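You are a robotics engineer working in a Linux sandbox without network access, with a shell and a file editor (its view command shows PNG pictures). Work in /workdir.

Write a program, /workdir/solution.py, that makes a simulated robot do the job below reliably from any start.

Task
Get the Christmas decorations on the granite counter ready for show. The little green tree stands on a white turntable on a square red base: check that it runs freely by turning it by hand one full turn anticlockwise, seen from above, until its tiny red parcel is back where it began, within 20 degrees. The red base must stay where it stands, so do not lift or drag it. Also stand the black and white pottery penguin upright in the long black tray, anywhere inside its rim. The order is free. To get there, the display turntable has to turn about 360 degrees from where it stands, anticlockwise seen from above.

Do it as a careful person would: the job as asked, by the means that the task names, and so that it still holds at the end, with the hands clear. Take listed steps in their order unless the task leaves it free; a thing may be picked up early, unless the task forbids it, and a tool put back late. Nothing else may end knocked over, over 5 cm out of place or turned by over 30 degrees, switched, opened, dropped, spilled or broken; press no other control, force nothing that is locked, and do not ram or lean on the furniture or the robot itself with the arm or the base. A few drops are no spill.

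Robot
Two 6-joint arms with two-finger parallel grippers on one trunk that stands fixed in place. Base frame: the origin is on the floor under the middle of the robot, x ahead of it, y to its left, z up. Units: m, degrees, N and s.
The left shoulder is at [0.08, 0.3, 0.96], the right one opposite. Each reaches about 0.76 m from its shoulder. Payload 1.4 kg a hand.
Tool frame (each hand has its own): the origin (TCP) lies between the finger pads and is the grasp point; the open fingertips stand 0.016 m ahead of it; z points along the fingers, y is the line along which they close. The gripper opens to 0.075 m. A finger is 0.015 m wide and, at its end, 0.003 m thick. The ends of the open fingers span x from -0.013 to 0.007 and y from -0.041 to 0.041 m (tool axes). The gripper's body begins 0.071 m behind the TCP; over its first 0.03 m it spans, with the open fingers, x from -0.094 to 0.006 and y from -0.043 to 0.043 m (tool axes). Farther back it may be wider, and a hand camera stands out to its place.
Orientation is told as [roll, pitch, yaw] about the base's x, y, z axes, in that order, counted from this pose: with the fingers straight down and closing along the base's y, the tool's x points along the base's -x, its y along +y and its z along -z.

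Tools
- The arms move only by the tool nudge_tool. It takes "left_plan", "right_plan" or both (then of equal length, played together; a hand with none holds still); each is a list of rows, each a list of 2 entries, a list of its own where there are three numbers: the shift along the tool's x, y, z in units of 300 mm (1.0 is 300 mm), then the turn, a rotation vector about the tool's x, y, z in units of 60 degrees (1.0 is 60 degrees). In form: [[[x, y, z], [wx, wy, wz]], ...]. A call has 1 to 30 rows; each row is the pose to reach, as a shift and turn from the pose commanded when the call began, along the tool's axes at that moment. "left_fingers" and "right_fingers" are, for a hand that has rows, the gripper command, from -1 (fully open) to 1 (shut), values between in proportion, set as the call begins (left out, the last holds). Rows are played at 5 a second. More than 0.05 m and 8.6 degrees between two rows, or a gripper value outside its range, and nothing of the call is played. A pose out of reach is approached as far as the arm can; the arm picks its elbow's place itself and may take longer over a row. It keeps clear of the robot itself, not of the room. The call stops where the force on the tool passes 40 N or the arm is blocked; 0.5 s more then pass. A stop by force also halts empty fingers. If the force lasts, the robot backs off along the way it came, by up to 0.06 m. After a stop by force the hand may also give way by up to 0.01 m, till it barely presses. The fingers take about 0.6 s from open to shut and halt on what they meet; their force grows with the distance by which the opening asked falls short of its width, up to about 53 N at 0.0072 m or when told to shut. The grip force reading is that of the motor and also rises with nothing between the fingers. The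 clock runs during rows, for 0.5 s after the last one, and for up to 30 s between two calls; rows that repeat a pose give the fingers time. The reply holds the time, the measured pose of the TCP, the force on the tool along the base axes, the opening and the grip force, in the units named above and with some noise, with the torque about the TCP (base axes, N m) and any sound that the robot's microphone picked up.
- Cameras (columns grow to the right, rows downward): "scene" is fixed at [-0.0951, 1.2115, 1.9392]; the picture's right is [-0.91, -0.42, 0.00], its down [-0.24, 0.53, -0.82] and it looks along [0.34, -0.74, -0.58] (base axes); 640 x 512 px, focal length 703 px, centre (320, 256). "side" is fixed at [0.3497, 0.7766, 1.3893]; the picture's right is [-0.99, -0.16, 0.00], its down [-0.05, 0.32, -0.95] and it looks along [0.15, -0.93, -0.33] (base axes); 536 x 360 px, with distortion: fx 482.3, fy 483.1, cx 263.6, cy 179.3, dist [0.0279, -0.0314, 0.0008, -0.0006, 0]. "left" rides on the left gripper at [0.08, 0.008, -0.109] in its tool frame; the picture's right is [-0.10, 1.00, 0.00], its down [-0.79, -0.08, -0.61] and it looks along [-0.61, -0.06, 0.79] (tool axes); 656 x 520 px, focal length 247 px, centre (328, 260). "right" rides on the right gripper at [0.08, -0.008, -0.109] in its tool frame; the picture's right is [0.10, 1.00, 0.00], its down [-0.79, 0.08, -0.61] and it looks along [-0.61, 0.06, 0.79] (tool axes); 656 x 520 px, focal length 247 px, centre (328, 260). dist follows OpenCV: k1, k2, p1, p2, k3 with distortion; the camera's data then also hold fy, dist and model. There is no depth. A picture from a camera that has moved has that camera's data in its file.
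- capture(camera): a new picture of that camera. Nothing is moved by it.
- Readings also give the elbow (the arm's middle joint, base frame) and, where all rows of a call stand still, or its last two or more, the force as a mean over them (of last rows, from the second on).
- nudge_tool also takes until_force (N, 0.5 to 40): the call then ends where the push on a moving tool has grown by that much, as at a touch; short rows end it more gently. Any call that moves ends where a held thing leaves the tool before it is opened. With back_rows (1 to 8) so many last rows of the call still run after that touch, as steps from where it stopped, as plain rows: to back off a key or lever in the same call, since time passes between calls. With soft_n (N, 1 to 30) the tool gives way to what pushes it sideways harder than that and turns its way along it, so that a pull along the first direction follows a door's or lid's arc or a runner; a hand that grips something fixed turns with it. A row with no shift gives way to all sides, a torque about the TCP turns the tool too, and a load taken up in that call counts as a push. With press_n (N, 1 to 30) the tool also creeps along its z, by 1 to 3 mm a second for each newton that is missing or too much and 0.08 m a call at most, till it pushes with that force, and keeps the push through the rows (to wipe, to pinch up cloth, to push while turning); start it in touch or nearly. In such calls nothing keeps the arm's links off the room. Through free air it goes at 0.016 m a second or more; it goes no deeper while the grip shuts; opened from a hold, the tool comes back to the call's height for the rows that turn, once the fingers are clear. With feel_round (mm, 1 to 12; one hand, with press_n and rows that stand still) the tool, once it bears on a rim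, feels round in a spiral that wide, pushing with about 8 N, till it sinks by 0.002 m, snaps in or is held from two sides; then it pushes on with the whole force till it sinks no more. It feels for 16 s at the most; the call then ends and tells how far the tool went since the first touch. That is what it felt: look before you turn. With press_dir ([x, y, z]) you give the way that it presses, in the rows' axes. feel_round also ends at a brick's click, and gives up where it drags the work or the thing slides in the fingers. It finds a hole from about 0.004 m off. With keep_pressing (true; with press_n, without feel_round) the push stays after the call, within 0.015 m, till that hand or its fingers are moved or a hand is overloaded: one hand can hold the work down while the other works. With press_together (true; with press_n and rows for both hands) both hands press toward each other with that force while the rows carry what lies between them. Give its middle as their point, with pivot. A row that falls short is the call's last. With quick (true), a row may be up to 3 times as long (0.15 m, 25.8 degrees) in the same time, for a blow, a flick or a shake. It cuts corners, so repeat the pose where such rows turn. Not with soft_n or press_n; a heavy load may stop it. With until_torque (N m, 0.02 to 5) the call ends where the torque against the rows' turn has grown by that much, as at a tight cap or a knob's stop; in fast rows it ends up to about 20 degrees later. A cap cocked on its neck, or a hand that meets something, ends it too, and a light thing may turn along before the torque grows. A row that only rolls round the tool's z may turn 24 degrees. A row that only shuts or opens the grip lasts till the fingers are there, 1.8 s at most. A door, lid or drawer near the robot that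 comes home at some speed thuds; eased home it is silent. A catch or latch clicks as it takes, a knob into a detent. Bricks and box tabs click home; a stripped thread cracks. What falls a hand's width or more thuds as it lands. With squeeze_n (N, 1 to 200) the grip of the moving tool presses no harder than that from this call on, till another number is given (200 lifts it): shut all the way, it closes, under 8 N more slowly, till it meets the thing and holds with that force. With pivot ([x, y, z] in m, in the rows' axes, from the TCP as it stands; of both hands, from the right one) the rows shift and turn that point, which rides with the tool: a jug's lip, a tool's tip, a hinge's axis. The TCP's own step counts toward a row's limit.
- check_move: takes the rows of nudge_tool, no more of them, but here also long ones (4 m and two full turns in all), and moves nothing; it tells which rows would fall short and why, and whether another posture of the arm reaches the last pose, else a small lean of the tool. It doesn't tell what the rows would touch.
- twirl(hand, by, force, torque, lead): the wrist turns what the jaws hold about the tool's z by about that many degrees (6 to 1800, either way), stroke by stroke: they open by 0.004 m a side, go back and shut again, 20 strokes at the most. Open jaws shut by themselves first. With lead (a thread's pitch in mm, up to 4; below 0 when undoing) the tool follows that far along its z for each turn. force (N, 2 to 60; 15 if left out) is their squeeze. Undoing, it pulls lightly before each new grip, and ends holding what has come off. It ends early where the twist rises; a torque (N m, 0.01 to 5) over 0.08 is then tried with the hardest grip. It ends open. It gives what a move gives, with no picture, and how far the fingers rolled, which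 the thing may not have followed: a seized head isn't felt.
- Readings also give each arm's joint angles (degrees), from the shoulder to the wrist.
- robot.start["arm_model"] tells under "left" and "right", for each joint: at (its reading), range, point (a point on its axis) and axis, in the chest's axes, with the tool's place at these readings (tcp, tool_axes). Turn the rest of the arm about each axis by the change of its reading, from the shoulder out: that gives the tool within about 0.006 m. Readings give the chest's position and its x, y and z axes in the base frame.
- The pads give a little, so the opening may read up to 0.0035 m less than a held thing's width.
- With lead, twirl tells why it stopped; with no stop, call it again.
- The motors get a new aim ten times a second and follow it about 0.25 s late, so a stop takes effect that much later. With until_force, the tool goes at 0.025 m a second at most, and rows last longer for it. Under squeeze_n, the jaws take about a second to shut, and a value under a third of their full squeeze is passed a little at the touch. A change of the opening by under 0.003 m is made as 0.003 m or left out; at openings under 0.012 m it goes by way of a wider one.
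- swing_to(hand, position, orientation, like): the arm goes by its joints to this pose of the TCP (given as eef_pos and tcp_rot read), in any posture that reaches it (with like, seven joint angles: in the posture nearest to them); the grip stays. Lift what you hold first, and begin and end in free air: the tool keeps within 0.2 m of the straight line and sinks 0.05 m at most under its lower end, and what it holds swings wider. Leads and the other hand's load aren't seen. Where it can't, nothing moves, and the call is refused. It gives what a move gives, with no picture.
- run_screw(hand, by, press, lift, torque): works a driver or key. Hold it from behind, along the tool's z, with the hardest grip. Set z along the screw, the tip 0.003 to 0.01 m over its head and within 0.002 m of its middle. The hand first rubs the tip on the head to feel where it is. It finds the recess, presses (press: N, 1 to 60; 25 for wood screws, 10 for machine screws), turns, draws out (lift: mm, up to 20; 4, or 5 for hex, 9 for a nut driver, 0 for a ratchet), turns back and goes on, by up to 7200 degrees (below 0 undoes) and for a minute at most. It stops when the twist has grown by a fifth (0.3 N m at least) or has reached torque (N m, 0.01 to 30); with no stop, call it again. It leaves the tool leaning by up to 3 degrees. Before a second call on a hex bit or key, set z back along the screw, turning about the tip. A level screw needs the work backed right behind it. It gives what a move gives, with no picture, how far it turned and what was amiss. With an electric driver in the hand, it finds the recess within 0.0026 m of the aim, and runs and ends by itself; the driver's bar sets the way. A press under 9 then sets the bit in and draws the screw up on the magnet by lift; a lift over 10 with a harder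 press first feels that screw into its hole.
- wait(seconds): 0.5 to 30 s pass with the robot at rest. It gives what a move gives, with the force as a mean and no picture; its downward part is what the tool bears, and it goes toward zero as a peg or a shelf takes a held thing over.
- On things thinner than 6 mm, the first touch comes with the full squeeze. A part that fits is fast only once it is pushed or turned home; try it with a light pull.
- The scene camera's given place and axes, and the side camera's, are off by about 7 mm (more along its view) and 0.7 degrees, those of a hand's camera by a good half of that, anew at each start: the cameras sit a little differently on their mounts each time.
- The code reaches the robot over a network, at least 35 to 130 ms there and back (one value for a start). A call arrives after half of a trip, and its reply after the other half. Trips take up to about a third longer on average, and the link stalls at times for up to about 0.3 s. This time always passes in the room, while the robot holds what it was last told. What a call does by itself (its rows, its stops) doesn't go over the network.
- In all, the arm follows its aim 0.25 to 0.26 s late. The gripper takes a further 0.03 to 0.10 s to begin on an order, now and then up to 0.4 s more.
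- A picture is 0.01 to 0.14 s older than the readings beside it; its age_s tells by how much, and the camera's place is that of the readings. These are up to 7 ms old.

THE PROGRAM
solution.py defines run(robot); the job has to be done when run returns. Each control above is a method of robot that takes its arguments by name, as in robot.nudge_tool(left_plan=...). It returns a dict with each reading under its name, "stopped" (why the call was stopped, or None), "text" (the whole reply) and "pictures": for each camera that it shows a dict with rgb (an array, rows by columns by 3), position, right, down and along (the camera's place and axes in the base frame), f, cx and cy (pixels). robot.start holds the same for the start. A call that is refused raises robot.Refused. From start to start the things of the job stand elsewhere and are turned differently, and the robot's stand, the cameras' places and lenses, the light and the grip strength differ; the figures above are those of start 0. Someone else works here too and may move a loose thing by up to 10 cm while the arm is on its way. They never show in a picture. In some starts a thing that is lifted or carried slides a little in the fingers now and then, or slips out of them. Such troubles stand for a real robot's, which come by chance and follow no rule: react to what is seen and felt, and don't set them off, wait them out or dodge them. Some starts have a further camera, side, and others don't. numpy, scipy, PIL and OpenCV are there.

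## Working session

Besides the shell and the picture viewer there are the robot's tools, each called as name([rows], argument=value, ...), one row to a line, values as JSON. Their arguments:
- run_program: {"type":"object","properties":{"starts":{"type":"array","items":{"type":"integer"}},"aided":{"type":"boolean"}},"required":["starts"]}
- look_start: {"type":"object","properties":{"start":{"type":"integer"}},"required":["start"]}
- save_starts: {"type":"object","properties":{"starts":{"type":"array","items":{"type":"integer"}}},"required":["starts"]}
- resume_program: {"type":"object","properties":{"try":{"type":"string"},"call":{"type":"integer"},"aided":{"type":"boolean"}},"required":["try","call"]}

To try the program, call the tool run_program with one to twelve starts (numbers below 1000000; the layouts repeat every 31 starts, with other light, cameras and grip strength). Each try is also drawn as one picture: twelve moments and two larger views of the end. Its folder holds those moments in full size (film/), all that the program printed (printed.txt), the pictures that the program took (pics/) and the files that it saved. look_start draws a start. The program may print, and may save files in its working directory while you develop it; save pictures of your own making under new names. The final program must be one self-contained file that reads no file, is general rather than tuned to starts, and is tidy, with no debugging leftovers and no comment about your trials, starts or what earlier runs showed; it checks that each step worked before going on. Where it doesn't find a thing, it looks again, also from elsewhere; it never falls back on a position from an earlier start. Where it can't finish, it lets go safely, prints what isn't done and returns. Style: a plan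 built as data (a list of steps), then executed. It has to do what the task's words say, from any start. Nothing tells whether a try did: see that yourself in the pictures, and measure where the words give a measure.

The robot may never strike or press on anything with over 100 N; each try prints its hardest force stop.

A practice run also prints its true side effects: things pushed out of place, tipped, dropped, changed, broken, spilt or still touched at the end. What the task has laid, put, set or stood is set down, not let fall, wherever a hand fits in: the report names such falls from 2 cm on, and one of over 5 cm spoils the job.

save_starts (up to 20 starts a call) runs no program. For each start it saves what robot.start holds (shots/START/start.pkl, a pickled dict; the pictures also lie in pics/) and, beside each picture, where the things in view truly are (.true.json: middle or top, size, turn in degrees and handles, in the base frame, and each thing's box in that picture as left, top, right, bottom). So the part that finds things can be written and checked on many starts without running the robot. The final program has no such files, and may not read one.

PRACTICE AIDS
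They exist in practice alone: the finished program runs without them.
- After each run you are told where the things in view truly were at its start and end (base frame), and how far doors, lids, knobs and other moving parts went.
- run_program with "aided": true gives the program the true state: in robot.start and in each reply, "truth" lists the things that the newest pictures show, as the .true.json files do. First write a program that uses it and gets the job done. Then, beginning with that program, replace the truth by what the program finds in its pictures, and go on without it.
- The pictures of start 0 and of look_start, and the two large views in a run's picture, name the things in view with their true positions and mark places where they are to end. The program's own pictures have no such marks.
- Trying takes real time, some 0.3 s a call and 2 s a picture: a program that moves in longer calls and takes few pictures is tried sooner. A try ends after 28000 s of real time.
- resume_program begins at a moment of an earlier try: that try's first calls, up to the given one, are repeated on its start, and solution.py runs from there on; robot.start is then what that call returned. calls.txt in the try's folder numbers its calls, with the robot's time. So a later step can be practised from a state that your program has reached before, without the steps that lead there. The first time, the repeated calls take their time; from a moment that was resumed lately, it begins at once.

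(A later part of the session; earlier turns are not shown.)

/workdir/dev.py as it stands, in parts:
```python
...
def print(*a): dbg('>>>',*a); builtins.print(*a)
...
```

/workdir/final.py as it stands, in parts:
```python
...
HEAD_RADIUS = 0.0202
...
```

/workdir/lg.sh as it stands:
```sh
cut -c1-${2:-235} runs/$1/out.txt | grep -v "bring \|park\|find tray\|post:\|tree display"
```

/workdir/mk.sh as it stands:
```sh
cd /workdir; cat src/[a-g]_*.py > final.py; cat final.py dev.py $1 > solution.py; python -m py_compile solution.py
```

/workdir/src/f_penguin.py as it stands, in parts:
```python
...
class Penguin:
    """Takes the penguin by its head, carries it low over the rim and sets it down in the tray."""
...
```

```bash
cd /workdir && for s in 228 227 219; do echo == $s; sh lg.sh 038_start$s 215 | grep -A400 "GRASP" | grep -v "^    find penguin: NONE\|survey" | grep -A60 "grip" | head -42; done
```

```text
== 228
#61 t=152.9 grip r at [ 0.6766 -0.1562  1.0317] dip 23 az -0 lag [ 2.   2.5 -4.9] [0.2 0.2 0.2] F [6.3, 1.2, 0.4] w 0.0403 g 25.9 el 66.6 
    follow penguin: [ 0.6704 -0.1599  0.9351] tilt 3 q 0.80 l 0.23 yaw -139 head in tool [-1.3  0.7 -7.4] | true None None None
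#63 t=156.7 lift/bring_foot r at [ 0.6826 -0.1558  1.0691] dip 23 az -1 lag [ -6.   -1.7 -18.4] [-1.   3.2  0.2] F [-7.8, -2.5, -5.4] w 0.04 g 25.9 el 53.2 
    follow penguin: [ 0.6756 -0.1595  0.9718] tilt 2 q 0.76 l 0.25 yaw -140 head in tool [-0.4  0.1 -8. ] | true None None None
#65 t=161.3 carry/bring_foot r at [ 0.5643 -0.1547  1.0925] dip 19 az -0 lag [ 2.4 -1.1 -2. ] [-0.4  0.6  0.1] F [-0.4, -1.4, -0.3] w 0.0358 g 0.0 el 94.4 stopped in row 16 (right hand): the held thing left the tool
>>> Carry: the right arm fell short (stopped in row 16 (right hand): the held thing left the tool; the commanded pose is now the measured one).
#66 t=163.3 withdraw/let_go r at [ 0.5643 -0.1549  1.0926] dip 19 az -0 lag [ 0.  -0.2  0.1] [0. 0. 0.] F [-0.2, 0.1, 0.1] w 0.0748 g 0.1 el 94.4 
#67 t=166.9 withdraw/let_go r at [ 0.5025 -0.1549  1.1488] dip 19 az -1 lag [3.2 1.7 0.7] [-0.1 -0.3  0.2] F [2.9, 0.6, 2.1] w 0.0748 g 0.1 el 93.6 
>>> Survey: can't find the penguin and the tray.
>>> Survey: can't find the penguin and the tray.
>>> Survey: can't find the penguin and the tray.
>>> Survey: can't find the penguin and the tray.
>>> Survey: can't find the penguin and the tray.
>>> Survey: can't find the penguin and the tray.
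>>> Survey: can't find the penguin and the tray.
>>> Not done: stand the penguin in the tray.
== 227
#80 t=196.1 grip l at [ 0.6797 -0.0055  1.0428] dip 20 az -36 lag [ 0.4 -1.7  8.8] [-0.6 -0.8 -0. ] F [-8.3, 3.3, -0.1] w 0.0535 g 28.3 el 36.8 
    follow penguin: [ 0.6876 -0.0079  0.9481] tilt 5 q 0.63 l 0.58 yaw 155 head in tool [-6.9 -5.6  2.2] | true None None None
#82 t=200.3 lift/bring_foot l at [ 0.6673 -0.001   1.1156] dip 15 az -35 lag [ 0.  -1.3 -4.2] [ 0.1  0.7 -0.1] F [7.4, -3.0, 2.8] w 0.0386 g 0.1 el 28.0 stopped in row 15 (left hand): the held thing left the tool; t
>>> Lift: the left arm fell short (stopped in row 15 (left hand): the held thing left the tool; the commanded pose is now the measured one).
#83 t=202.6 withdraw/carry/bring_foot l at [ 0.6705 -0.0017  1.0852] dip 18 az -35 lag [-0.2 -0.5 -3.3] [-0.1  0.1 -0. ] F [5.0, -2.1, 3.1] w 0.0356 g 0.0 el 32.8 
>>> Carry: the penguin is not in the fingers.
#84 t=204.8 withdraw/let_go l at [ 0.6695 -0.0014  1.0882] dip 18 az -35 lag [-1.2 -0.2 -0.3] [ 0.  -0.  -0.2] F [-6.3, 4.1, -2.1] w 0.0746 g 0.1 el 32.5 
#85 t=209.3 withdraw/let_go l at [0.6211 0.0332 1.1375] dip 19 az -36 lag [  1.9  -2.5 -12.8] [0.5 1.3 0.2] F [6.8, -3.3, 2.3] w 0.0746 g 0.0 el 50.6 
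    find penguin: [0.6527 0.0271 0.9218] tilt 1 q 0.91 l 0.86 yaw -147 head in tool [-114.6  136.6  314.4] | true None None None
    GRASP left az -24 dip 22 short 0 gaps [ 20.  79.  45.   8. 118.  56.] sides (0.0375, 0.0375) penguin [0.6445 0.023  0.9242] yaw 215 place [0.5506 0.0521 0.9325] post [ 0.045 -0.084 -0.001]
    find penguin: [ 0.6565 -0.0052  0.9437] tilt 1 q 0.90 l 0.64 yaw -156 head in tool [-96.   31.3 268.5] | true None None None
    GRASP left az -30 dip 22 short 0 gaps [ 22.  66.  46.   8. 114.  55.] sides (0.0375, 0.0375) penguin [ 0.6503 -0.0042  0.9469] yaw 204 place [0.5564 0.0349 0.9511] post [ 0.042 -0.087  0.002]
#94 t=248.9 approach l at [0.5511 0.0543 1.0921] dip 23 az -30 lag [-3.1  0.5 -0.1] [0.3 0.4 0.3] F [-3.6, 0.9, -1.5] w 0.075 g 0.1 el 85.0 
    find penguin: [0.6492 0.0105 0.9488] tilt 1 q 0.82 l 0.56 yaw -158 head in tool [ -2.1  10.2 114.5] | true None None None
    GRASP left az -30 dip 22 short 0 gaps [ 22.  66.  46.   8. 113.  56.] sides (0.0375, 0.0375) penguin [0.6492 0.0105 0.9488] yaw 202 place [0.5553 0.0495 0.9534] post [ 0.042 -0.087  0.001]
#96 t=254.3 approach l at [0.6035 0.0356 1.0794] dip 22 az -30 lag [-1.7 -0.8  0.3] [-0.4  0.   0. ] F [-6.1, 1.5, -2.5] w 0.075 g 0.1 el 70.4 
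    follow penguin: [0.6492 0.0126 0.9472] tilt 2 q 0.83 l 0.61 yaw -158 head in tool [10.8  0.4 57. ] | true None None None
    GRASP left az -30 dip 22 short 0 gaps [ 22.  66.  46.   8. 113.  55.] sides (0.0375, 0.0375) penguin [0.6492 0.0126 0.9472] yaw 202 place [0.5552 0.0517 0.9498] post [ 0.042 -0.087  0.002]
#98 t=257.6 approach l at [0.6443 0.0148 1.0795] dip 21 az -29 lag [0.2 3.4 2.7] [-0.5 -0.   0.1] F [-6.7, 4.6, -2.8] w 0.075 g 0.0 el 51.2 
    follow penguin: [0.6476 0.0113 0.9461] tilt 3 q 0.85 l 0.70 yaw -159 head in tool [30.2 -4.4 12.3] | true None None None
    GRASP left az -30 dip 22 short 0 gaps [ 22.  66.  46.   8. 114.  54.] sides (0.0375, 0.0375) penguin [0.6476 0.0113 0.9461] yaw 201 place [0.5535 0.0503 0.9472] post [ 0.042 -0.087  0.003]
#100 t=261.5 reach_head l at [0.6423 0.0145 1.0372] dip 21 az -29 lag [  2.1   1.5 -10.6] [0.7 1.3 0.4] F [5.9, -2.7, 1.7] w 0.075 g 0.1 el 64.6 
    follow penguin: [0.6451 0.0116 0.9474] tilt 2 q 0.85 l 0.61 yaw -158 head in tool [-10.7  -3.4  -2.9] | true None None None
#102 t=266.6 reach_head l at [0.6395 0.0105 1.0457] dip 20 az -29 lag [  2.1   0.  -12.5] [0.6 1.  0.3] F [6.3, -1.8, 2.5] w 0.075 g 0.0 el 63.9 
    follow penguin: [0.6466 0.0115 0.9477] tilt 3 q 0.82 l 0.54 yaw -158 head in tool [-3.1  2.   0.8] | true None None None
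#104 t=270.1 grip l at [0.6396 0.0108 1.0459] dip 20 az -29 lag [  2.2   0.3 -12.3] [0.6 1.  0.4] F [1.2, -0.3, 0.8] w 0.041 g 28.2 el 63.9 
    follow penguin: [0.6462 0.0112 0.948 ] tilt 3 q 0.80 l 0.27 yaw -158 head in tool [-3.2  0.2  0.5] | true None None None
#106 t=273.1 lift/bring_foot l at [0.6397 0.012  1.0795] dip 20 az -29 lag [ -4.7   3.2 -24.2] [1.7 3.5 0.2] F [-7.0, 3.1, -5.5] w 0.041 g 27.5 el 55.3 
    follow penguin: [0.6458 0.0122 0.9816] tilt 3 q 0.81 l 0.27 yaw -158 head in tool [-3.   0.3  0.2] | true None None None
#108 t=276.8 carry/bring_foot l at [0.5481 0.047  1.0793] dip 20 az -29 lag [ -1.4   3.  -32. ] [ 2.7  4.7 -0.2] F [7.4, -4.1, 0.7] w 0.0407 g 25.4 el 91.5 
    follow penguin: [0.554  0.0475 0.9805] tilt 3 q 0.78 l 0.22 yaw -159 head in tool [-1.8 -0.3 -0.3] | true None None None
#110 t=280.6 set_down l at [0.549  0.0469 1.053 ] dip 19 az -29 lag [ -4.6   4.7 -12. ] [1.3 2.4 0.3] F [0.5, 0.0, 1.5] w 0.0401 g 26.6 el 97.7 
#111 t=282.4 set_down/lower l at [0.5505 0.046  1.0524] dip 19 az -29 lag [-3.1  3.8 -7.6] [1.  1.9 0.3] F [-0.1, -0.6, 1.7] w 0.0401 g 26.9 el 98.2 
#112 t=284.2 set_down/lower l at [0.5515 0.0454 1.0518] dip 18 az -29 lag [-2.1  3.2 -3.2] [0.5 1.  0.4] F [0.4, 0.3, 1.6] w 0.0401 g 26.6 el 99.2 
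#113 t=285.9 set_down/lower l at [0.5518 0.0464 1.0519] dip 18 az -29 lag [0.3 1.  0.1] [-0.  0. -0.] F [2.3, -1.4, 2.8] w 0.0401 g 26.1 el 99.2 
    follow penguin: [0.556  0.0475 0.9518] tilt 4 q 0.73 l 0.13 yaw -158 head in tool [ 0.5  0.5 -2.9] | true None None None
#115 t=288.3 let_go l at [0.5518 0.0469 1.0514] dip 18 az -29 lag [ 0.3  1.5 -0.4] [-0.   0.2  0.1] F [0.1, 1.3, -0.8] w 0.075 g 0.0 el 99.2 
#116 t=292.1 let_go l at [0.4988 0.0772 1.1033] dip 18 az -29 lag [ 3.2 -2.3 -3.5] [-0.   0.1  0.3] F [3.0, -2.1, 1.2] w 0.075 g 0.0 el 103.1 
    find penguin: [0.5606 0.0394 0.9467] tilt 2 q 0.87 l 0.49 yaw -157 head in tool [ -60.8 -184.3  213.6] | true None None None
>>> The penguin stands in the tray, 3 mm from its middle line.
== 219
#72 t=182.3 grip r at [ 0.6836 -0.0409  1.0147] dip 21 az -1 lag [ 1.1 -1.1 -4.5] [-0.3  0.4 -0.2] F [-1.6, -0.6, 0.7] w 0.0447 g 27.7 el 44.3 
    follow penguin: [ 0.6816 -0.0422  0.9275] tilt 2 q 0.87 l 0.22 yaw -92 head in tool [-13.1   0.3  -3.7] | true None None None
#74 t=185.6 lift/bring_foot r at [ 0.6877 -0.0405  1.0549] dip 19 az -1 lag [  0.1  -1.3 -16.4] [-0.8  1.2 -0.3] F [-0.7, 0.1, -0.6] w 0.036 g 0.0 el 32.5 stopped in row 11 (right hand): the held thing left the tool
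>>> Lift: the right arm fell short (stopped in row 11 (right hand): the held thing left the tool; the commanded pose is now the measured one).
#75 t=187.6 withdraw/let_go r at [ 0.6872 -0.0409  1.0539] dip 19 az -1 lag [-0.5 -0.4 -1. ] [-0.1  0.1 -0.1] F [0.9, 0.7, 1.2] w 0.075 g 0.1 el 32.9 
#76 t=191.9 withdraw/let_go r at [ 0.6274 -0.0411  1.1077] dip 19 az -1 lag [ 2.4 -0.2 -8.6] [-0.6  1.1  0.1] F [5.9, 3.7, 2.5] w 0.075 g 0.1 el 48.7 
    find penguin: [ 0.7011 -0.0656  0.9038] tilt 3 q 0.89 l 0.59 yaw -91 head in tool [-130.5   39.2  345. ] | true None None None
    GRASP right az 0 dip 22 short 0 gaps [ 39. 136.  11.   8. 155.  16.] sides (0.029, 0.0375) penguin [ 0.6912 -0.0699  0.9071] yaw 267 place [ 0.5538 -0.0695  0.9178] post [-0.006 -0.072  0.005]
    find penguin: [ 0.6987 -0.069   0.9094] tilt 3 q 0.89 l 0.73 yaw -93 head in tool [-119.6    5.9  319.4] | true None None None
    GRASP right az 0 dip 19 short 0 gaps [ 31. 134.  12.   8. 155.  16.] sides (0.029, 0.0375) penguin [ 0.6945 -0.0702  0.9106] yaw 266 place [ 0.5553 -0.0698  0.921 ] post [-0.007 -0.072  0.005]
#83 t=224.9 approach r at [ 0.5903 -0.0472  1.0727] dip 23 az -1 lag [-2.1 -1.   0.6] [0.1 0.9 0.2] F [-2.7, -1.8, -0.8] w 0.067 g 0.1 el 67.9 
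    find penguin: [ 0.7484 -0.0196  0.9205] tilt 2 q 0.96 l 0.66 yaw -89 head in tool [-16.4  32.1 167.7] | true None None None
>>> Approach: the penguin is no longer where it stood.
#85 t=232.0 withdraw/let_go r at [ 0.5296 -0.0482  1.1275] dip 23 az -1 lag [ 4.1  1.7 -2.6] [-0.2  0.3  0.4] F [5.5, 3.2, 2.5] w 0.067 g 0.0 el 68.8 
    find penguin: [ 0.7539 -0.0309  0.9026] tilt 3 q 0.99 l 0.73 yaw -86 head in tool [-158.5   63.5  392.5] | true None None None
    GRASP right az 18 dip 1 short 0.004 gaps [ -5. 123.  11.   8. 146.  27.] sides (0.029, 0.0375) penguin [ 0.7532 -0.0312  0.9015] yaw -86 place [ 0.5529 -0.0958  0.9191] post [-0.065 -0.11   0.008]
    find penguin: [ 0.7512 -0.0329  0.9051] tilt 3 q 0.97 l 0.70 yaw -87 head in tool [-149.4   41.3  371.8] | true None None None
    GRASP right az 18 dip 1 short 0.004 gaps [ -3. 124.  10.   8. 146.  27.] sides (0.029, 0.0375) penguin [ 0.756  -0.0314  0.9025] yaw -87 place [ 0.5533 -0.0968  0.9206] post [-0.07  -0.111  0.01 ]
#92 t=267.3 approach r at [ 0.6515 -0.0462  1.0695] dip 24 az 18 lag [-3.2  0.7  2.1] [-0.   0.4 -0.1] F [-7.4, -2.6, -2.7] w 0.066 g 0.0 el 51.7 
    find penguin: [ 0.7481 -0.016   0.9199] tilt 2 q 0.92 l 0.52 yaw -90 head in tool [  2.8   0.5 115.9] | true None None None
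    GRASP right az 18 dip 1 short 0 gaps [  1. 124.  11.   8. 145.  28.] sides (0.029, 0.0375) penguin [ 0.7481 -0.016   0.9199] yaw -90 place [ 0.5451 -0.0819  0.9329] post [-0.07  -0.111  0.006]
#94 t=273.8 approach r at [ 0.7    -0.0178  1.0554] dip 4 az 18 lag [-1.  -2.3  5.9] [-0.1  0.   0.1] F [-0.8, -1.7, 0.9] w 0.066 g 0.0 el 61.9 
    follow penguin: [ 0.747  -0.0061  0.9213] tilt 2 q 0.90 l 0.57 yaw -89 head in tool [29.5 -3.9 54.3] | true None None None
    GRASP right az 18 dip 1 short 0.004 gaps [ -3. 124.  11.   8. 144.  29.] sides (0.029, 0.0375) penguin [ 0.747  -0.0061  0.9213] yaw -89 place [ 0.544  -0.0722  0.9335] post [-0.07  -0.111  0.004]
#96 t=278.1 approach r at [0.7364 0.0016 1.0627] dip 3 az 18 lag [-0.6 -1.   6.1] [-0.3 -0.4  0. ] F [-2.6, -1.4, 0.3] w 0.066 g 0.1 el 30.9 
    follow penguin: [ 0.7475 -0.0041  0.9243] tilt 2 q 0.85 l 0.35 yaw -90 head in tool [ 36.8 -10.4  14.3] | true None None None
    GRASP right az 18 dip 1 short 0.004 gaps [ -3. 124.  11.   8. 144.  29.] sides (0.029, 0.0375) penguin [ 0.7475 -0.0041  0.9243] yaw -90 place [ 0.5445 -0.0702  0.9357] post [-0.07  -0.111  0.004]
#98 t=282.6 reach_head r at [0.7432 0.0002 1.04  ] dip 1 az 18 lag [-2.6  1.5 25.4] [ 1.1 -2.4  0.1] F [-1.4, -0.1, 2.4] w 0.066 g 0.1 el 38.4 
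    follow penguin: [ 0.7485 -0.0058  0.9239] tilt 2 q 0.68 l 0.58 yaw -90 head in tool [15.1 -9.   7.5] | true None None None
#100 t=287.2 reach_head r at [ 0.747  -0.0044  1.0283] dip 2 az 18 lag [-2.1  0.6 25. ] [ 0.8 -2.1  0. ] F [-5.8, -3.1, 3.1] w 0.066 g 0.1 el 38.9 
    follow penguin: [ 0.7491 -0.0056  0.9239] tilt 3 q 0.74 l 0.24 yaw -90 head in tool [ 3.6 -3.2  7.7] | true None None None
#102 t=290.5 grip r at [ 0.7484 -0.0041  1.0285] dip 2 az 18 lag [-0.7  0.9 25.2] [ 0.9 -2.1 -0.1] F [-4.0, -2.1, 2.1] w 0.041 g 29.4 el 37.5 
    follow penguin: [ 0.7491 -0.0048  0.9247] tilt 4 q 0.71 l 0.22 yaw -89 head in tool [3.  0.2 7.9] | true None None None
#104 t=294.7 lift/bring_foot r at [ 0.744  -0.0059  1.0604] dip 2 az 18 lag [  2.4   1.7 -49.1] [-2.5  6.  -0. ] F [1.8, 0.7, -3.4] w 0.041 g 29.6 el 30.5 
    follow penguin: [ 0.7433 -0.0072  0.9564] tilt 5 q 0.67 l 0.29 yaw -89 head in tool [3.2 0.1 7.3] | true None None None
#106 t=301.0 carry/bring_foot r at [ 0.5455 -0.0773  1.0637] dip 2 az 18 lag [  1.1   0.5 -30.3] [-2.6  5.3  0.1] F [4.9, 1.9, -1.2] w 0.041 g 29.6 el 117.7 
    follow penguin: [ 0.5451 -0.0786  0.9595] tilt 5 q 0.76 l 0.16 yaw -89 head in tool [3.4 0.5 7.9] | true None None None
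#108 t=304.8 set_down r at [ 0.5451 -0.0774  1.0448] dip 3 az 18 lag [ -3.2  -1.4 -18.7] [-2.2  4.2 -0.2] F [-0.3, 0.1, 0.3] w 0.041 g 29.4 el 119.9 
#109 t=306.8 set_down/lower r at [ 0.5445 -0.0778  1.0398] dip 3 az 18 lag [ -3.8  -1.8 -18.7] [-2.1  4.2 -0.3] F [-0.3, 0.8, 0.4] w 0.041 g 29.5 el 120.7 
#110 t=308.8 set_down/lower r at [ 0.5447 -0.0779  1.0351] dip 2 az 18 lag [ -3.6  -1.9 -18.4] [-2.1  4.1 -0.3] F [0.3, -0.1, -0.4] w 0.041 g 29.2 el 121.3 
#111 t=310.6 set_down/lower r at [ 0.5448 -0.0779  1.0309] dip 2 az 18 lag [ -3.5  -1.9 -17.6] [-2.   3.9 -0.3] F [0.6, 0.3, 0.8] w 0.041 g 29.5 el 121.9 
#112 t=312.4 set_down/lower r at [ 0.5453 -0.0775  1.0305] dip 1 az 18 lag [ -3.   -1.5 -13. ] [-1.5  2.9 -0.1] F [-1.1, -0.6, 1.7] w 0.041 g 29.5 el 122.5 
```

View /workdir/runs/038_start228/film.png

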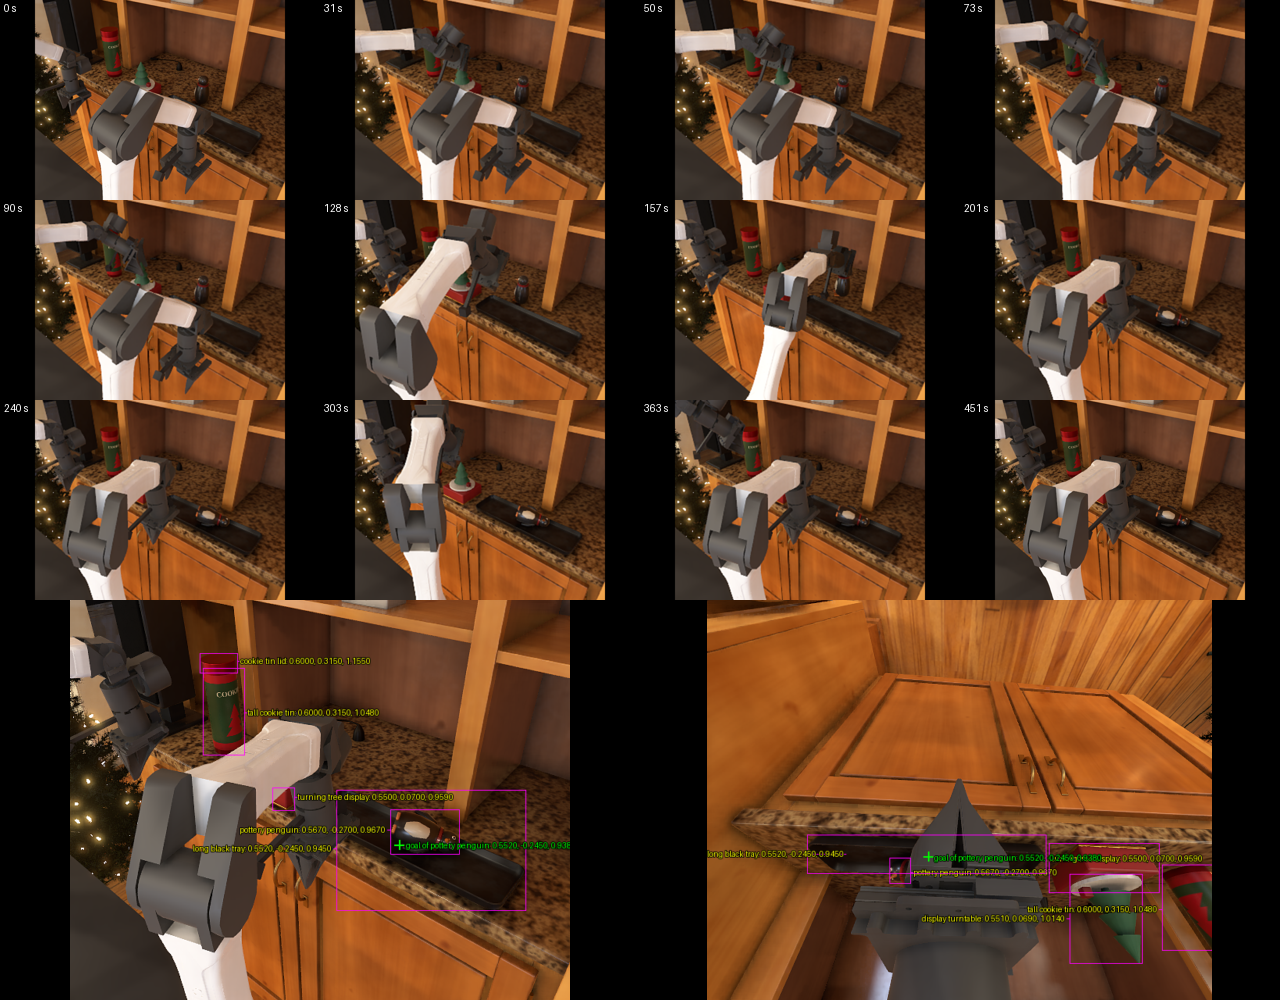

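```bash
cd /workdir && cat > gs.py <<'E'
import glob,re,sys
for d in sorted(glob.glob('runs/*')):
    if int(d[5:8])<int(sys.argv[1]): continue
    try: L=open(d+'/out.txt').read().split('\n')
    except: continue
    for i,l in enumerate(L):
        if re.match(r'#\d+ t=\S+ grip ',l):
            w=re.search(r' w (\S+) g (\S+)',l); a=re.search(r'dip (\S+) az (\S+)',l)
            m=re.search(r'yaw (\S+) head in tool (\[.*?\])',L[i+1])
            res='ok'; heads=[]; t0=float(re.search(r't=(\S+)',l)[1])
            for k in L[i+2:]:
                if 'let_go' in k: break
                h=re.search(r'head in tool (\[.*?\])',k)
                if h: heads.append(h[1])
                if 'left the tool' in k and k[0]=='#': res='SLIP '+k.split()[2]+' '+re.search(r'row \d+',k)[0]+' dt %.1f'%(float(re.search(r't=(\S+)',k)[1])-t0); break
            beak=m and (float(m[1])-90-float(a[2])+180)%360-180
            print(d[5:],l.split()[3],'w',w[1],'g',w[2],'dip',a[1],'az',a[2],'beak',beak,m and m[2],'->',heads[-1:] ,res)
E
python gs.py 22
```

```text
023_start0 r w 0.0414 g 30.9 dip 10 az 41 beak 66.0 [-6.3  0.2  7.6] -> ['[-5.6  1.7 10.3]'] ok
023_start6 l w 0.0412 g 31.0 dip 19 az -36 beak 144.0 [2.1 0.4 1.9] -> ['[ 2.4 -0.1  1.9]'] ok
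023_start7 r w 0.0403 g 31.6 dip 21 az -0 beak None None -> [] SLIP lift/bring_foot row 13 dt 3.7
023_start7 r w 0.0406 g 25.9 dip 21 az 0 beak None None -> [] SLIP lift/bring_foot row 13 dt 3.8
023_start7 r w 0.0403 g 29.9 dip 21 az 0 beak None None -> ['[-4.3 -3.  -0.9]'] ok
024_start36 l w 0.041 g 27.5 dip 17 az -43 beak 141.0 [-5.6 -0.2  0.3] -> ['[-5.2 -0.2  0.5]'] ok
024_start38 r w 0.0413 g 26.4 dip 14 az 19 beak 167.0 [1.7 0.4 2.4] -> ['[1.6 1.  2.4]'] ok
024_start41 l w 0.0515 g 26.1 dip 16 az -18 beak -105.0 [-4.7 -5.   1. ] -> ['[-5.  -5.8  2.8]'] ok
024_start48 r w 0.0424 g 30.4 dip 24 az 12 beak 137.0 [-5.8 -0.1  0.9] -> ['[-4.4  0.4  0.2]'] ok
024_start52 r w 0.053 g 30.6 dip 18 az 11 beak -99.0 [-5.4  6.5 -3.7] -> ['[-5.2  6.7 -2.3]'] ok
024_start55 r w 0.0533 g 31.1 dip 21 az 19 beak 85.0 [-2.8 -5.9  0.4] -> ['[-3.  -5.5  1. ]'] ok
024_start56 r w 0.0534 g 27.2 dip 18 az 0 beak 84.0 [-5.9 -5.8 -1.9] -> ['[-4.6 -6.5 -3.3]'] ok
024_start60 r w 0.0412 g 28.9 dip 26 az 12 beak 139.0 [-2.2  0.6  1.6] -> ['[-1.9  0.3  1.7]'] ok
024_start61 r w 0.041 g 29.4 dip 22 az 7 beak 160.0 [-4.2  1.  -1.8] -> ['[-4.3  0.3 -0.1]'] ok
026_start23 r w 0.0409 g 27.1 dip 12 az 18 beak -14.0 [-5.8  0.5 16.6] -> ['[-5.6  0.4 16.4]'] ok
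026_start23 r w 0.0409 g 26.5 dip 13 az 19 beak -15.0 [-6.5  0.5 18.2] -> ['[-6.7  0.5 18.7]'] ok
026_start23 r w 0.0396 g 25.2 dip 13 az 18 beak -13.0 [-7.6  0.6 22.5] -> ['[-5.4  0.5 20.8]'] ok
026_start23 r w 0.0271 g 0.2 dip 13 az 18 beak None None -> [] ok
026_start23 r w 0.0248 g 0.5 dip 13 az 19 beak None None -> [] ok
026_start9 r w 0.0412 g 28.1 dip 14 az 1 beak 141.0 [-5.3  0.1 14.7] -> ['[-5.3 -0.2 14.8]'] ok
026_start9 r w 0.0406 g 27.9 dip 14 az 0 beak 142.0 [-0.5  0.1 20. ] -> ['[-0.5  0.  19.8]'] ok
026_start9 r w 0.04 g 28.4 dip 14 az 0 beak 142.0 [ 3.4  0.1 22.4] -> ['[ 3.6 -0.  22.1]'] ok
026_start9 r w 0.0302 g 0.0 dip 14 az -0 beak None None -> [] ok
026_start9 r w 0.0267 g 0.4 dip 14 az 18 beak None None -> [] ok
028_start21 r w 0.0522 g 27.3 dip -1 az 24 beak -104.0 [-3.2  6.3 14.9] -> ['[-2.6  6.3 14.4]'] ok
028_start21 r w 0.0416 g 25.4 dip 10 az -0 beak -89.0 [-13.1  -0.1  18.9] -> ['[-14.6   2.   34.6]'] ok
029_start21 r w 0.0534 g 28.7 dip -1 az 12 beak -97.0 [-0.   6.3  7.6] -> ['[-0.1  6.4  8. ]'] ok
035_start67 l w 0.0412 g 28.2 dip 17 az -43 beak 142.0 [-3.   0.   2.3] -> ['[-3.  -0.   2.3]'] SLIP carry/bring_foot row 12 dt 14.6
035_start69 r w 0.0411 g 28.5 dip 22 az 0 beak 172.0 [-3.8  0.5 -0.3] -> [] SLIP lift/bring_foot row 12 dt 3.4
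035_start69 r w 0.0458 g 26.1 dip 19 az -17 beak -172.0 [-10.5   0.2   2.1] -> [] SLIP lift/bring_foot row 11 dt 3.3
035_start69 r w 0.0533 g 25.6 dip 19 az 6 beak 87.0 [-5.5 -6.  -3.2] -> ['[-5.3 -6.  -3.3]'] ok
035_start70 r w 0.0446 g 26.2 dip 23 az -2 beak -37.0 [-6.7  0.3 -2.3] -> ['[-1.2  0.7 -2.9]'] ok
035_start72 l w 0.0532 g 28.1 dip 20 az -35 beak 90.0 [-0.3 -5.7  6.7] -> ['[ 0.9 -6.2  7.8]'] ok
035_start75 l w 0.0413 g 30.0 dip 10 az 0 beak -178.0 [-3.7 -0.4  2.7] -> [] SLIP lift/bring_foot row 8 dt 2.7
035_start75 l w 0.0408 g 27.8 dip 11 az 0 beak -178.0 [-6.6 -0.5 -1.3] -> ['[-4.  -0.5 -1. ]'] ok
035_start79 r w 0.0444 g 27.2 dip 23 az 6 beak 143.0 [-6.6 -0.2 -0.3] -> ['[-3.2 -0.2  0.1]'] ok
035_start83 r w 0.052 g 27.3 dip 18 az 5 beak -76.0 [-3.3  6.2 -5. ] -> ['[-3.1  6.3 -5.1]'] ok
035_start87 r w 0.0531 g 26.9 dip 18 az 0 beak 84.0 [-4.8 -5.9  0.8] -> ['[-4.2 -6.1  1.5]'] ok
035_start88 l w 0.041 g 28.7 dip 6 az -24 beak 141.0 [ 0.7 -0.3 16.5] -> ['[ 0.9 -0.3 17.4]'] ok
035_start92 r w 0.0448 g 27.5 dip 24 az 19 beak -31.0 [-8.8  0.2  0.6] -> ['[-7.6 -0.2  0.6]'] ok
036_start10 l w 0.053 g 28.8 dip 17 az -41 beak 94.0 [-6.4 -6.1 -2.2] -> ['[-7.2 -5.6  0.7]'] ok
036_start16 l w 0.0532 g 28.8 dip 21 az -0 beak -101.0 [-6.1  5.8  1.2] -> ['[-4.9  5.9  0.6]'] ok
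036_start67 l w 0.0459 g 28.0 dip 22 az -37 beak 136.0 [-17.2  -0.3  -0.9] -> ['[-16.9  -0.5   1.2]'] ok
036_start7 r w 0.041 g 25.7 dip 8 az -30 beak -158.0 [1.8 0.4 6.2] -> ['[1.8 0.6 6. ]'] ok
036_start75 l w 0.0413 g 29.7 dip 10 az 0 beak -178.0 [ 6.  -0.4  1.3] -> ['[11.6 -0.1 -2.7]'] ok
037_start119 r w 0.0532 g 26.3 dip 9 az 12 beak 102.0 [-4.2 -5.7 10.2] -> ['[-7.7 -6.2 16.9]'] ok
037_start150 r w 0.0524 g 26.4 dip 8 az 6 beak 106.0 [-0.4 -5.7 12.2] -> ['[-2.7 -5.8 17.6]'] ok
037_start181 l w 0.0409 g 28.1 dip 6 az -30 beak 142.0 [ 5.1 -0.  17.7] -> ['[ 5.3 -0.2 17.7]'] ok
037_start88 r w 0.0524 g 26.1 dip 7 az 7 beak 104.0 [ 2.3 -5.6 14. ] -> ['[ 2.9 -6.5 15. ]'] ok
038_start217 r w 0.0405 g 31.2 dip 20 az 12 beak 158.0 [-4.4  1.5 -3.9] -> ['[-3.6  0.7 -4.1]'] ok
038_start218 r w 0.041 g 31.3 dip 21 az -4 beak 154.0 [-5.5  0.6 -0.9] -> ['[-5.2  0.6  0. ]'] ok
038_start219 r w 0.0447 g 27.7 dip 21 az -1 beak 179.0 [-13.1   0.3  -3.7] -> [] SLIP lift/bring_foot row 11 dt 3.3
038_start219 r w 0.041 g 29.4 dip 2 az 18 beak 163.0 [3.  0.2 7.9] -> ['[3.4 0.5 7.9]'] ok
038_start220 r w 0.0412 g 26.0 dip 21 az 18 beak 143.0 [-0.8  0.2  2.4] -> ['[-0.9  0.3  4.2]'] ok
038_start221 l w 0.0446 g 26.8 dip 21 az -17 beak 177.0 [-7.8  0.6 -2.2] -> ['[-9.6  1.2  2.6]'] ok
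038_start222 l w 0.0518 g 28.6 dip 24 az -19 beak 107.0 [-5.9 -5.2  0.6] -> ['[-4.7 -5.7 -0.9]'] ok
038_start223 l w 0.0412 g 30.6 dip 21 az -36 beak 143.0 [-2.3 -0.   3.2] -> ['[-2.1 -0.1  2.9]'] ok
038_start224 r w 0.0411 g 25.7 dip 15 az 7 beak 169.0 [-4.5  0.2 11.8] -> ['[-4.2  1.3 15.1]'] ok
038_start225 r w 0.0406 g 26.9 dip 20 az -1 beak -41.0 [-3.5 -0.3 -3.7] -> ['[-4.2  2.2  0.1]'] ok
038_start226 r w 0.0408 g 28.5 dip 23 az 1 beak 140.0 [-3.2  0.  -1.9] -> ['[-3.3  0.2 -1.2]'] ok
038_start227 l w 0.0535 g 28.3 dip 20 az -36 beak 101.0 [-6.9 -5.6  2.2] -> [] SLIP lift/bring_foot row 15 dt 4.2
038_start227 l w 0.041 g 28.2 dip 20 az -29 beak 141.0 [-3.2  0.2  0.5] -> ['[ 0.5  0.5 -2.9]'] ok
038_start228 r w 0.0403 g 25.9 dip 23 az -0 beak 131.0 [-1.3  0.7 -7.4] -> ['[-0.4  0.1 -8. ]'] SLIP carry/bring_foot row 16 dt 8.4
```

```bash
cd /workdir && cat > x10.py <<'E'


Penguin.SQUEEZE=60; Penguin.SHUT=2*HEAD_RADIUS-0.0085
_plan=make_plan
def make_plan(cell): p=_plan(cell); return [p[0],p[1]._replace(tries=3)]
E
sh mk.sh x10.py; grep -n "slip\|squeeze\|SQUEEZE" src_v[1-6]/f_penguin.py | head -30
```

```text
src_v1/f_penguin.py:20:    SQUEEZE = 25
src_v1/f_penguin.py:107:        self.arm.set_fingers(0, squeeze_n=self.SQUEEZE)
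src_v2/f_penguin.py:11:    SQUEEZE = 30
src_v2/f_penguin.py:116:        self.arm.set_fingers(0, squeeze_n=self.SQUEEZE)
src_v3/f_penguin.py:11:    SQUEEZE = 30
src_v3/f_penguin.py:129:        self.arm.set_fingers(0, squeeze_n=self.SQUEEZE)
src_v4/f_penguin.py:22:    SQUEEZE = 30
src_v4/f_penguin.py:23:    SHUT = 2 * HEAD_RADIUS - 0.004      # fingers that shut no farther can't flick a slipping head away
src_v4/f_penguin.py:154:        arm.set_fingers(self.SHUT, squeeze_n=self.SQUEEZE)
src_v5/f_penguin.py:19:    SQUEEZE = 30
src_v5/f_penguin.py:20:    SHUT = 2 * HEAD_RADIUS - 0.004      # fingers that shut no farther can't flick a slipping head away
src_v5/f_penguin.py:157:        arm.set_fingers(self.SHUT, squeeze_n=self.SQUEEZE)
src_v6/f_penguin.py:19:    SQUEEZE = 30
src_v6/f_penguin.py:20:    SHUT = 2 * HEAD_RADIUS - 0.004      # fingers that shut no farther can't flick a slipping head away
src_v6/f_penguin.py:161:        arm.set_fingers(self.SHUT, squeeze_n=self.SQUEEZE)
```

run_program(starts=[228,219,227,69])

```text
start 228: the program ran to its end; ended at 189 s after 77 calls; force stops 0; side effects: none; picture: runs/039_start228/film.png
truly, at the start (base frame, m): display turntable middle [0.55, 0.069, 1.014], turned to 0.0 degrees (shut 0.0, open 360.0); pottery penguin middle [0.673, -0.154, 0.994], turned -163.0 degrees; black tray top [0.55, -0.245, 0.938], turned -90.0 degrees; long black tray middle [0.55, -0.245, 0.945], turned -90.0 degrees; turning display switch middle [0.545, 0.133, 0.958], slid to 0.0 (shut 0.0, open 0.01); tall cookie tin middle [0.6, 0.315, 1.048], turned -90.0 degrees; turning tree display middle [0.55, 0.07, 0.959], turned -90.0 degrees; cookie tin lid middle [0.6, 0.315, 1.155], turned -90.0 degrees; near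 cupboard right door middle [0.493, -0.27, 0.509], turned to 0.0 degrees (shut 0.0, open 88.0); near cupboard left door middle [0.493, 0.248, 0.509], turned to 0.0 degrees (shut 0.0, open 88.0)
truly, at the end (base frame, m): display turntable middle [0.551, 0.07, 1.014], turned to 361.5 degrees (shut 0.0, open 360.0); pottery penguin middle [0.554, -0.153, 0.998], turned -163.0 degrees; black tray top [0.55, -0.245, 0.938], turned -90.0 degrees; long black tray middle [0.55, -0.245, 0.945], turned -90.0 degrees; turning display switch middle [0.546, 0.133, 0.958], slid to 0.0 (shut 0.0, open 0.01); tall cookie tin middle [0.6, 0.315, 1.048], turned -90.0 degrees; turning tree display middle [0.55, 0.07, 0.959], turned -90.0 degrees; cookie tin lid middle [0.6, 0.315, 1.155], turned -90.0 degrees
truly, parts that move: display turntable turns from 0 (shut) to 360 (open) degrees: 0 at the start, 0 to 361.5 on the way, 361.5 at the end; turning display switch slides from 0 (shut) to 10 (open) mm: 0 at the start, 0 to 0 on the way, 0 at the end; near cupboard right door turns from 0 (shut) to 88 (open) degrees: 0 at the start, 0 to 0 on the way, 0 at the end; near cupboard left door turns from 0 (shut) to 88 (open) degrees: 0 at the start, 0 to 0 on the way, 0 at the end
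The turntable has turned by 360 degrees; its base is 2 mm from where it stood.
The penguin stands in the tray, 2 mm from its middle line.

start 219: the program ran to its end; ended at 205 s after 85 calls; force stops 0; side effects: none; picture: runs/039_start219/film.png
truly, at the start (base frame, m): display turntable middle [0.55, 0.202, 1.014], turned to 0.0 degrees (shut 0.0, open 360.0); pottery penguin middle [0.675, -0.042, 0.994], turned -90.0 degrees; black tray top [0.55, -0.112, 0.938], turned -90.0 degrees; turning display switch middle [0.545, 0.266, 0.958], slid to 0.0 (shut 0.0, open 0.01); turning tree display middle [0.55, 0.203, 0.959], turned -90.0 degrees; long black tray middle [0.55, -0.112, 0.945], turned -90.0 degrees; tall cookie tin middle [0.6, 0.448, 1.048], turned -90.0 degrees; left christmas stocking middle [0.212, -0.538, 0.558], its own corners [[0.249, -0.442, 0.457], [0.196, -0.58, 0.342], [0.167, -0.652, 0.735], [0.212, -0.538, 0.821]], 20% lying open; cookie tin lid middle [0.6, 0.448, 1.155], turned -90.0 degrees; near cupboard left door middle [0.493, 0.398, 0.509], turned to 0.0 degrees (shut 0.0, open 88.0)
truly, at the end (base frame, m): display turntable middle [0.551, 0.202, 1.014], turned to 362.6 degrees (shut 0.0, open 360.0); pottery penguin middle [0.554, -0.043, 0.998], turned -94.0 degrees; black tray top [0.549, -0.112, 0.938], turned -90.0 degrees; turning display switch middle [0.545, 0.266, 0.958], slid to 0.0 (shut 0.0, open 0.01); turning tree display middle [0.55, 0.203, 0.959], turned -90.0 degrees; long black tray middle [0.549, -0.112, 0.945], turned -90.0 degrees; tall cookie tin middle [0.6, 0.448, 1.048], turned -90.0 degrees; cookie tin lid middle [0.6, 0.448, 1.155], turned -90.0 degrees
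truly, parts that move: display turntable turns from 0 (shut) to 360 (open) degrees: 0 at the start, 0 to 362.6 on the way, 362.6 at the end; turning display switch slides from 0 (shut) to 10 (open) mm: 0 at the start, 0 to 0 on the way, 0 at the end; near cupboard left door turns from 0 (shut) to 88 (open) degrees: 0 at the start, 0 to 0 on the way, 0 at the end
The turntable has turned by 362 degrees; its base is 2 mm from where it stood.
The penguin stands in the tray, 5 mm from its middle line.

start 227: the program ran to its end; ended at 223 s after 93 calls; force stops 0; side effects: none; picture: runs/039_start227/film.png
truly, at the start (base frame, m): display turntable middle [0.55, 0.268, 1.014], turned to 0.0 degrees (shut 0.0, open 360.0); pottery penguin middle [0.686, -0.007, 0.994], turned 142.0 degrees; black tray top [0.545, -0.06, 0.938], turned -94.0 degrees; left stocking holder middle [0.245, -0.49, 0.893], turned -90.0 degrees; turning tree display middle [0.55, 0.269, 0.959], turned -90.0 degrees; stocking loop middle [0.21, -0.491, 0.844], turned -91.0 degrees; long black tray middle [0.545, -0.06, 0.945], turned -94.0 degrees; tall cookie tin middle [0.6, 0.514, 1.048], turned -90.0 degrees; left christmas stocking middle [0.212, -0.488, 0.558], its own corners [[0.249, -0.392, 0.457], [0.196, -0.53, 0.342], [0.167, -0.602, 0.735], [0.212, -0.488, 0.821]], 20% lying open; near cupboard left door middle [0.493, 0.448, 0.509], turned to 0.0 degrees (shut 0.0, open 88.0)
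truly, at the end (base frame, m): display turntable middle [0.55, 0.268, 1.014], turned to 358.4 degrees (shut 0.0, open 360.0); pottery penguin middle [0.554, 0.049, 0.998], turned 140.0 degrees; black tray top [0.545, -0.06, 0.938], turned -94.0 degrees; turning tree display middle [0.55, 0.268, 0.959], turned -90.0 degrees; long black tray middle [0.545, -0.06, 0.945], turned -94.0 degrees; left stocking holder middle [0.245, -0.49, 0.893], turned -90.0 degrees; stocking loop middle [0.21, -0.491, 0.844], turned -91.0 degrees; tall cookie tin middle [0.6, 0.514, 1.048], turned -90.0 degrees; cookie tin lid middle [0.6, 0.514, 1.155], turned -90.0 degrees
truly, parts that move: display turntable turns from 0 (shut) to 360 (open) degrees: 0 at the start, -1.2 to 358.4 on the way, 358.4 at the end; near cupboard left door turns from 0 (shut) to 88 (open) degrees: 0 at the start, 0 to 0 on the way, 0 at the end
The turntable has turned by 358 degrees; its base is 2 mm from where it stood.
The penguin stands in the tray, 8 mm from its middle line.

start 69: the program ran to its end; ended at 217 s after 89 calls; force stops 0; side effects: none; picture: runs/039_start69/film.png
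truly, at the start (base frame, m): display turntable middle [0.6, 0.079, 1.014], turned to 0.0 degrees (shut 0.0, open 360.0); pottery penguin middle [0.727, -0.164, 0.994], turned -98.0 degrees; black tray top [0.6, -0.235, 0.938], turned -90.0 degrees; long black tray middle [0.6, -0.235, 0.945], turned -90.0 degrees; turning display switch middle [0.595, 0.143, 0.958], slid to 0.0 (shut 0.0, open 0.01); tall cookie tin middle [0.65, 0.325, 1.048], turned -90.0 degrees; turning tree display middle [0.6, 0.08, 0.959], turned -90.0 degrees; cookie tin lid middle [0.65, 0.325, 1.155], turned -90.0 degrees; near cupboard left door middle [0.543, 0.298, 0.509], turned to 0.0 degrees (shut 0.0, open 88.0); near cupboard right door middle [0.543, -0.22, 0.509], turned to 0.0 degrees (shut 0.0, open 88.0)
truly, at the end (base frame, m): display turntable middle [0.601, 0.08, 1.014], turned to 362.1 degrees (shut 0.0, open 360.0); pottery penguin middle [0.601, -0.122, 0.998], turned -98.0 degrees; black tray top [0.6, -0.235, 0.938], turned -90.0 degrees; long black tray middle [0.6, -0.235, 0.945], turned -90.0 degrees; tall cookie tin middle [0.65, 0.325, 1.048], turned -90.0 degrees; turning tree display middle [0.6, 0.08, 0.959], turned -90.0 degrees; cookie tin lid middle [0.65, 0.325, 1.155], turned -90.0 degrees
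truly, parts that move: display turntable turns from 0 (shut) to 360 (open) degrees: 0 at the start, -1.3 to 362.2 on the way, 362.1 at the end; turning display switch slides from 0 (shut) to 10 (open) mm: 0 at the start, 0 to 0 on the way, 0 at the end; near cupboard left door turns from 0 (shut) to 88 (open) degrees: 0 at the start, 0 to 0 on the way, 0 at the end; near cupboard right door turns from 0 (shut) to 88 (open) degrees: 0 at the start, 0 to 0 on the way, 0 at the end
The turntable has turned by 362 degrees; its base is 1 mm from where it stood.
The penguin stands in the tray, 3 mm from its middle line.
```

```bash
cd /workdir && python gs.py 39; cat > x10.py <<'E'


Penguin.SQUEEZE=60; Penguin.SHUT=2*HEAD_RADIUS-0.0085
_plan=make_plan
def make_plan(cell): p=_plan(cell); return [p[1]._replace(tries=4)]
E
sh mk.sh x10.py
```

```text
039_start219 r w 0.0408 g 45.6 dip 20 az -0 beak 178.0 [-5.   0.2 -0.9] -> ['[-4.3  0.5 -2.5]'] ok
039_start227 l w 0.0534 g 57.9 dip 18 az -41 beak 95.0 [-6.3 -5.9  2.4] -> ['[-6.3 -6.   9.2]'] ok
039_start228 r w 0.051 g 58.0 dip 23 az -0 beak 109.0 [-2.8 -5.3 -2. ] -> ['[-3.7 -5.1 -0.9]'] ok
039_start69 r w 0.0454 g 54.3 dip 19 az -17 beak -172.0 [-10.5  -0.1   4.5] -> ['[-10.4   0.    5.2]'] ok
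```

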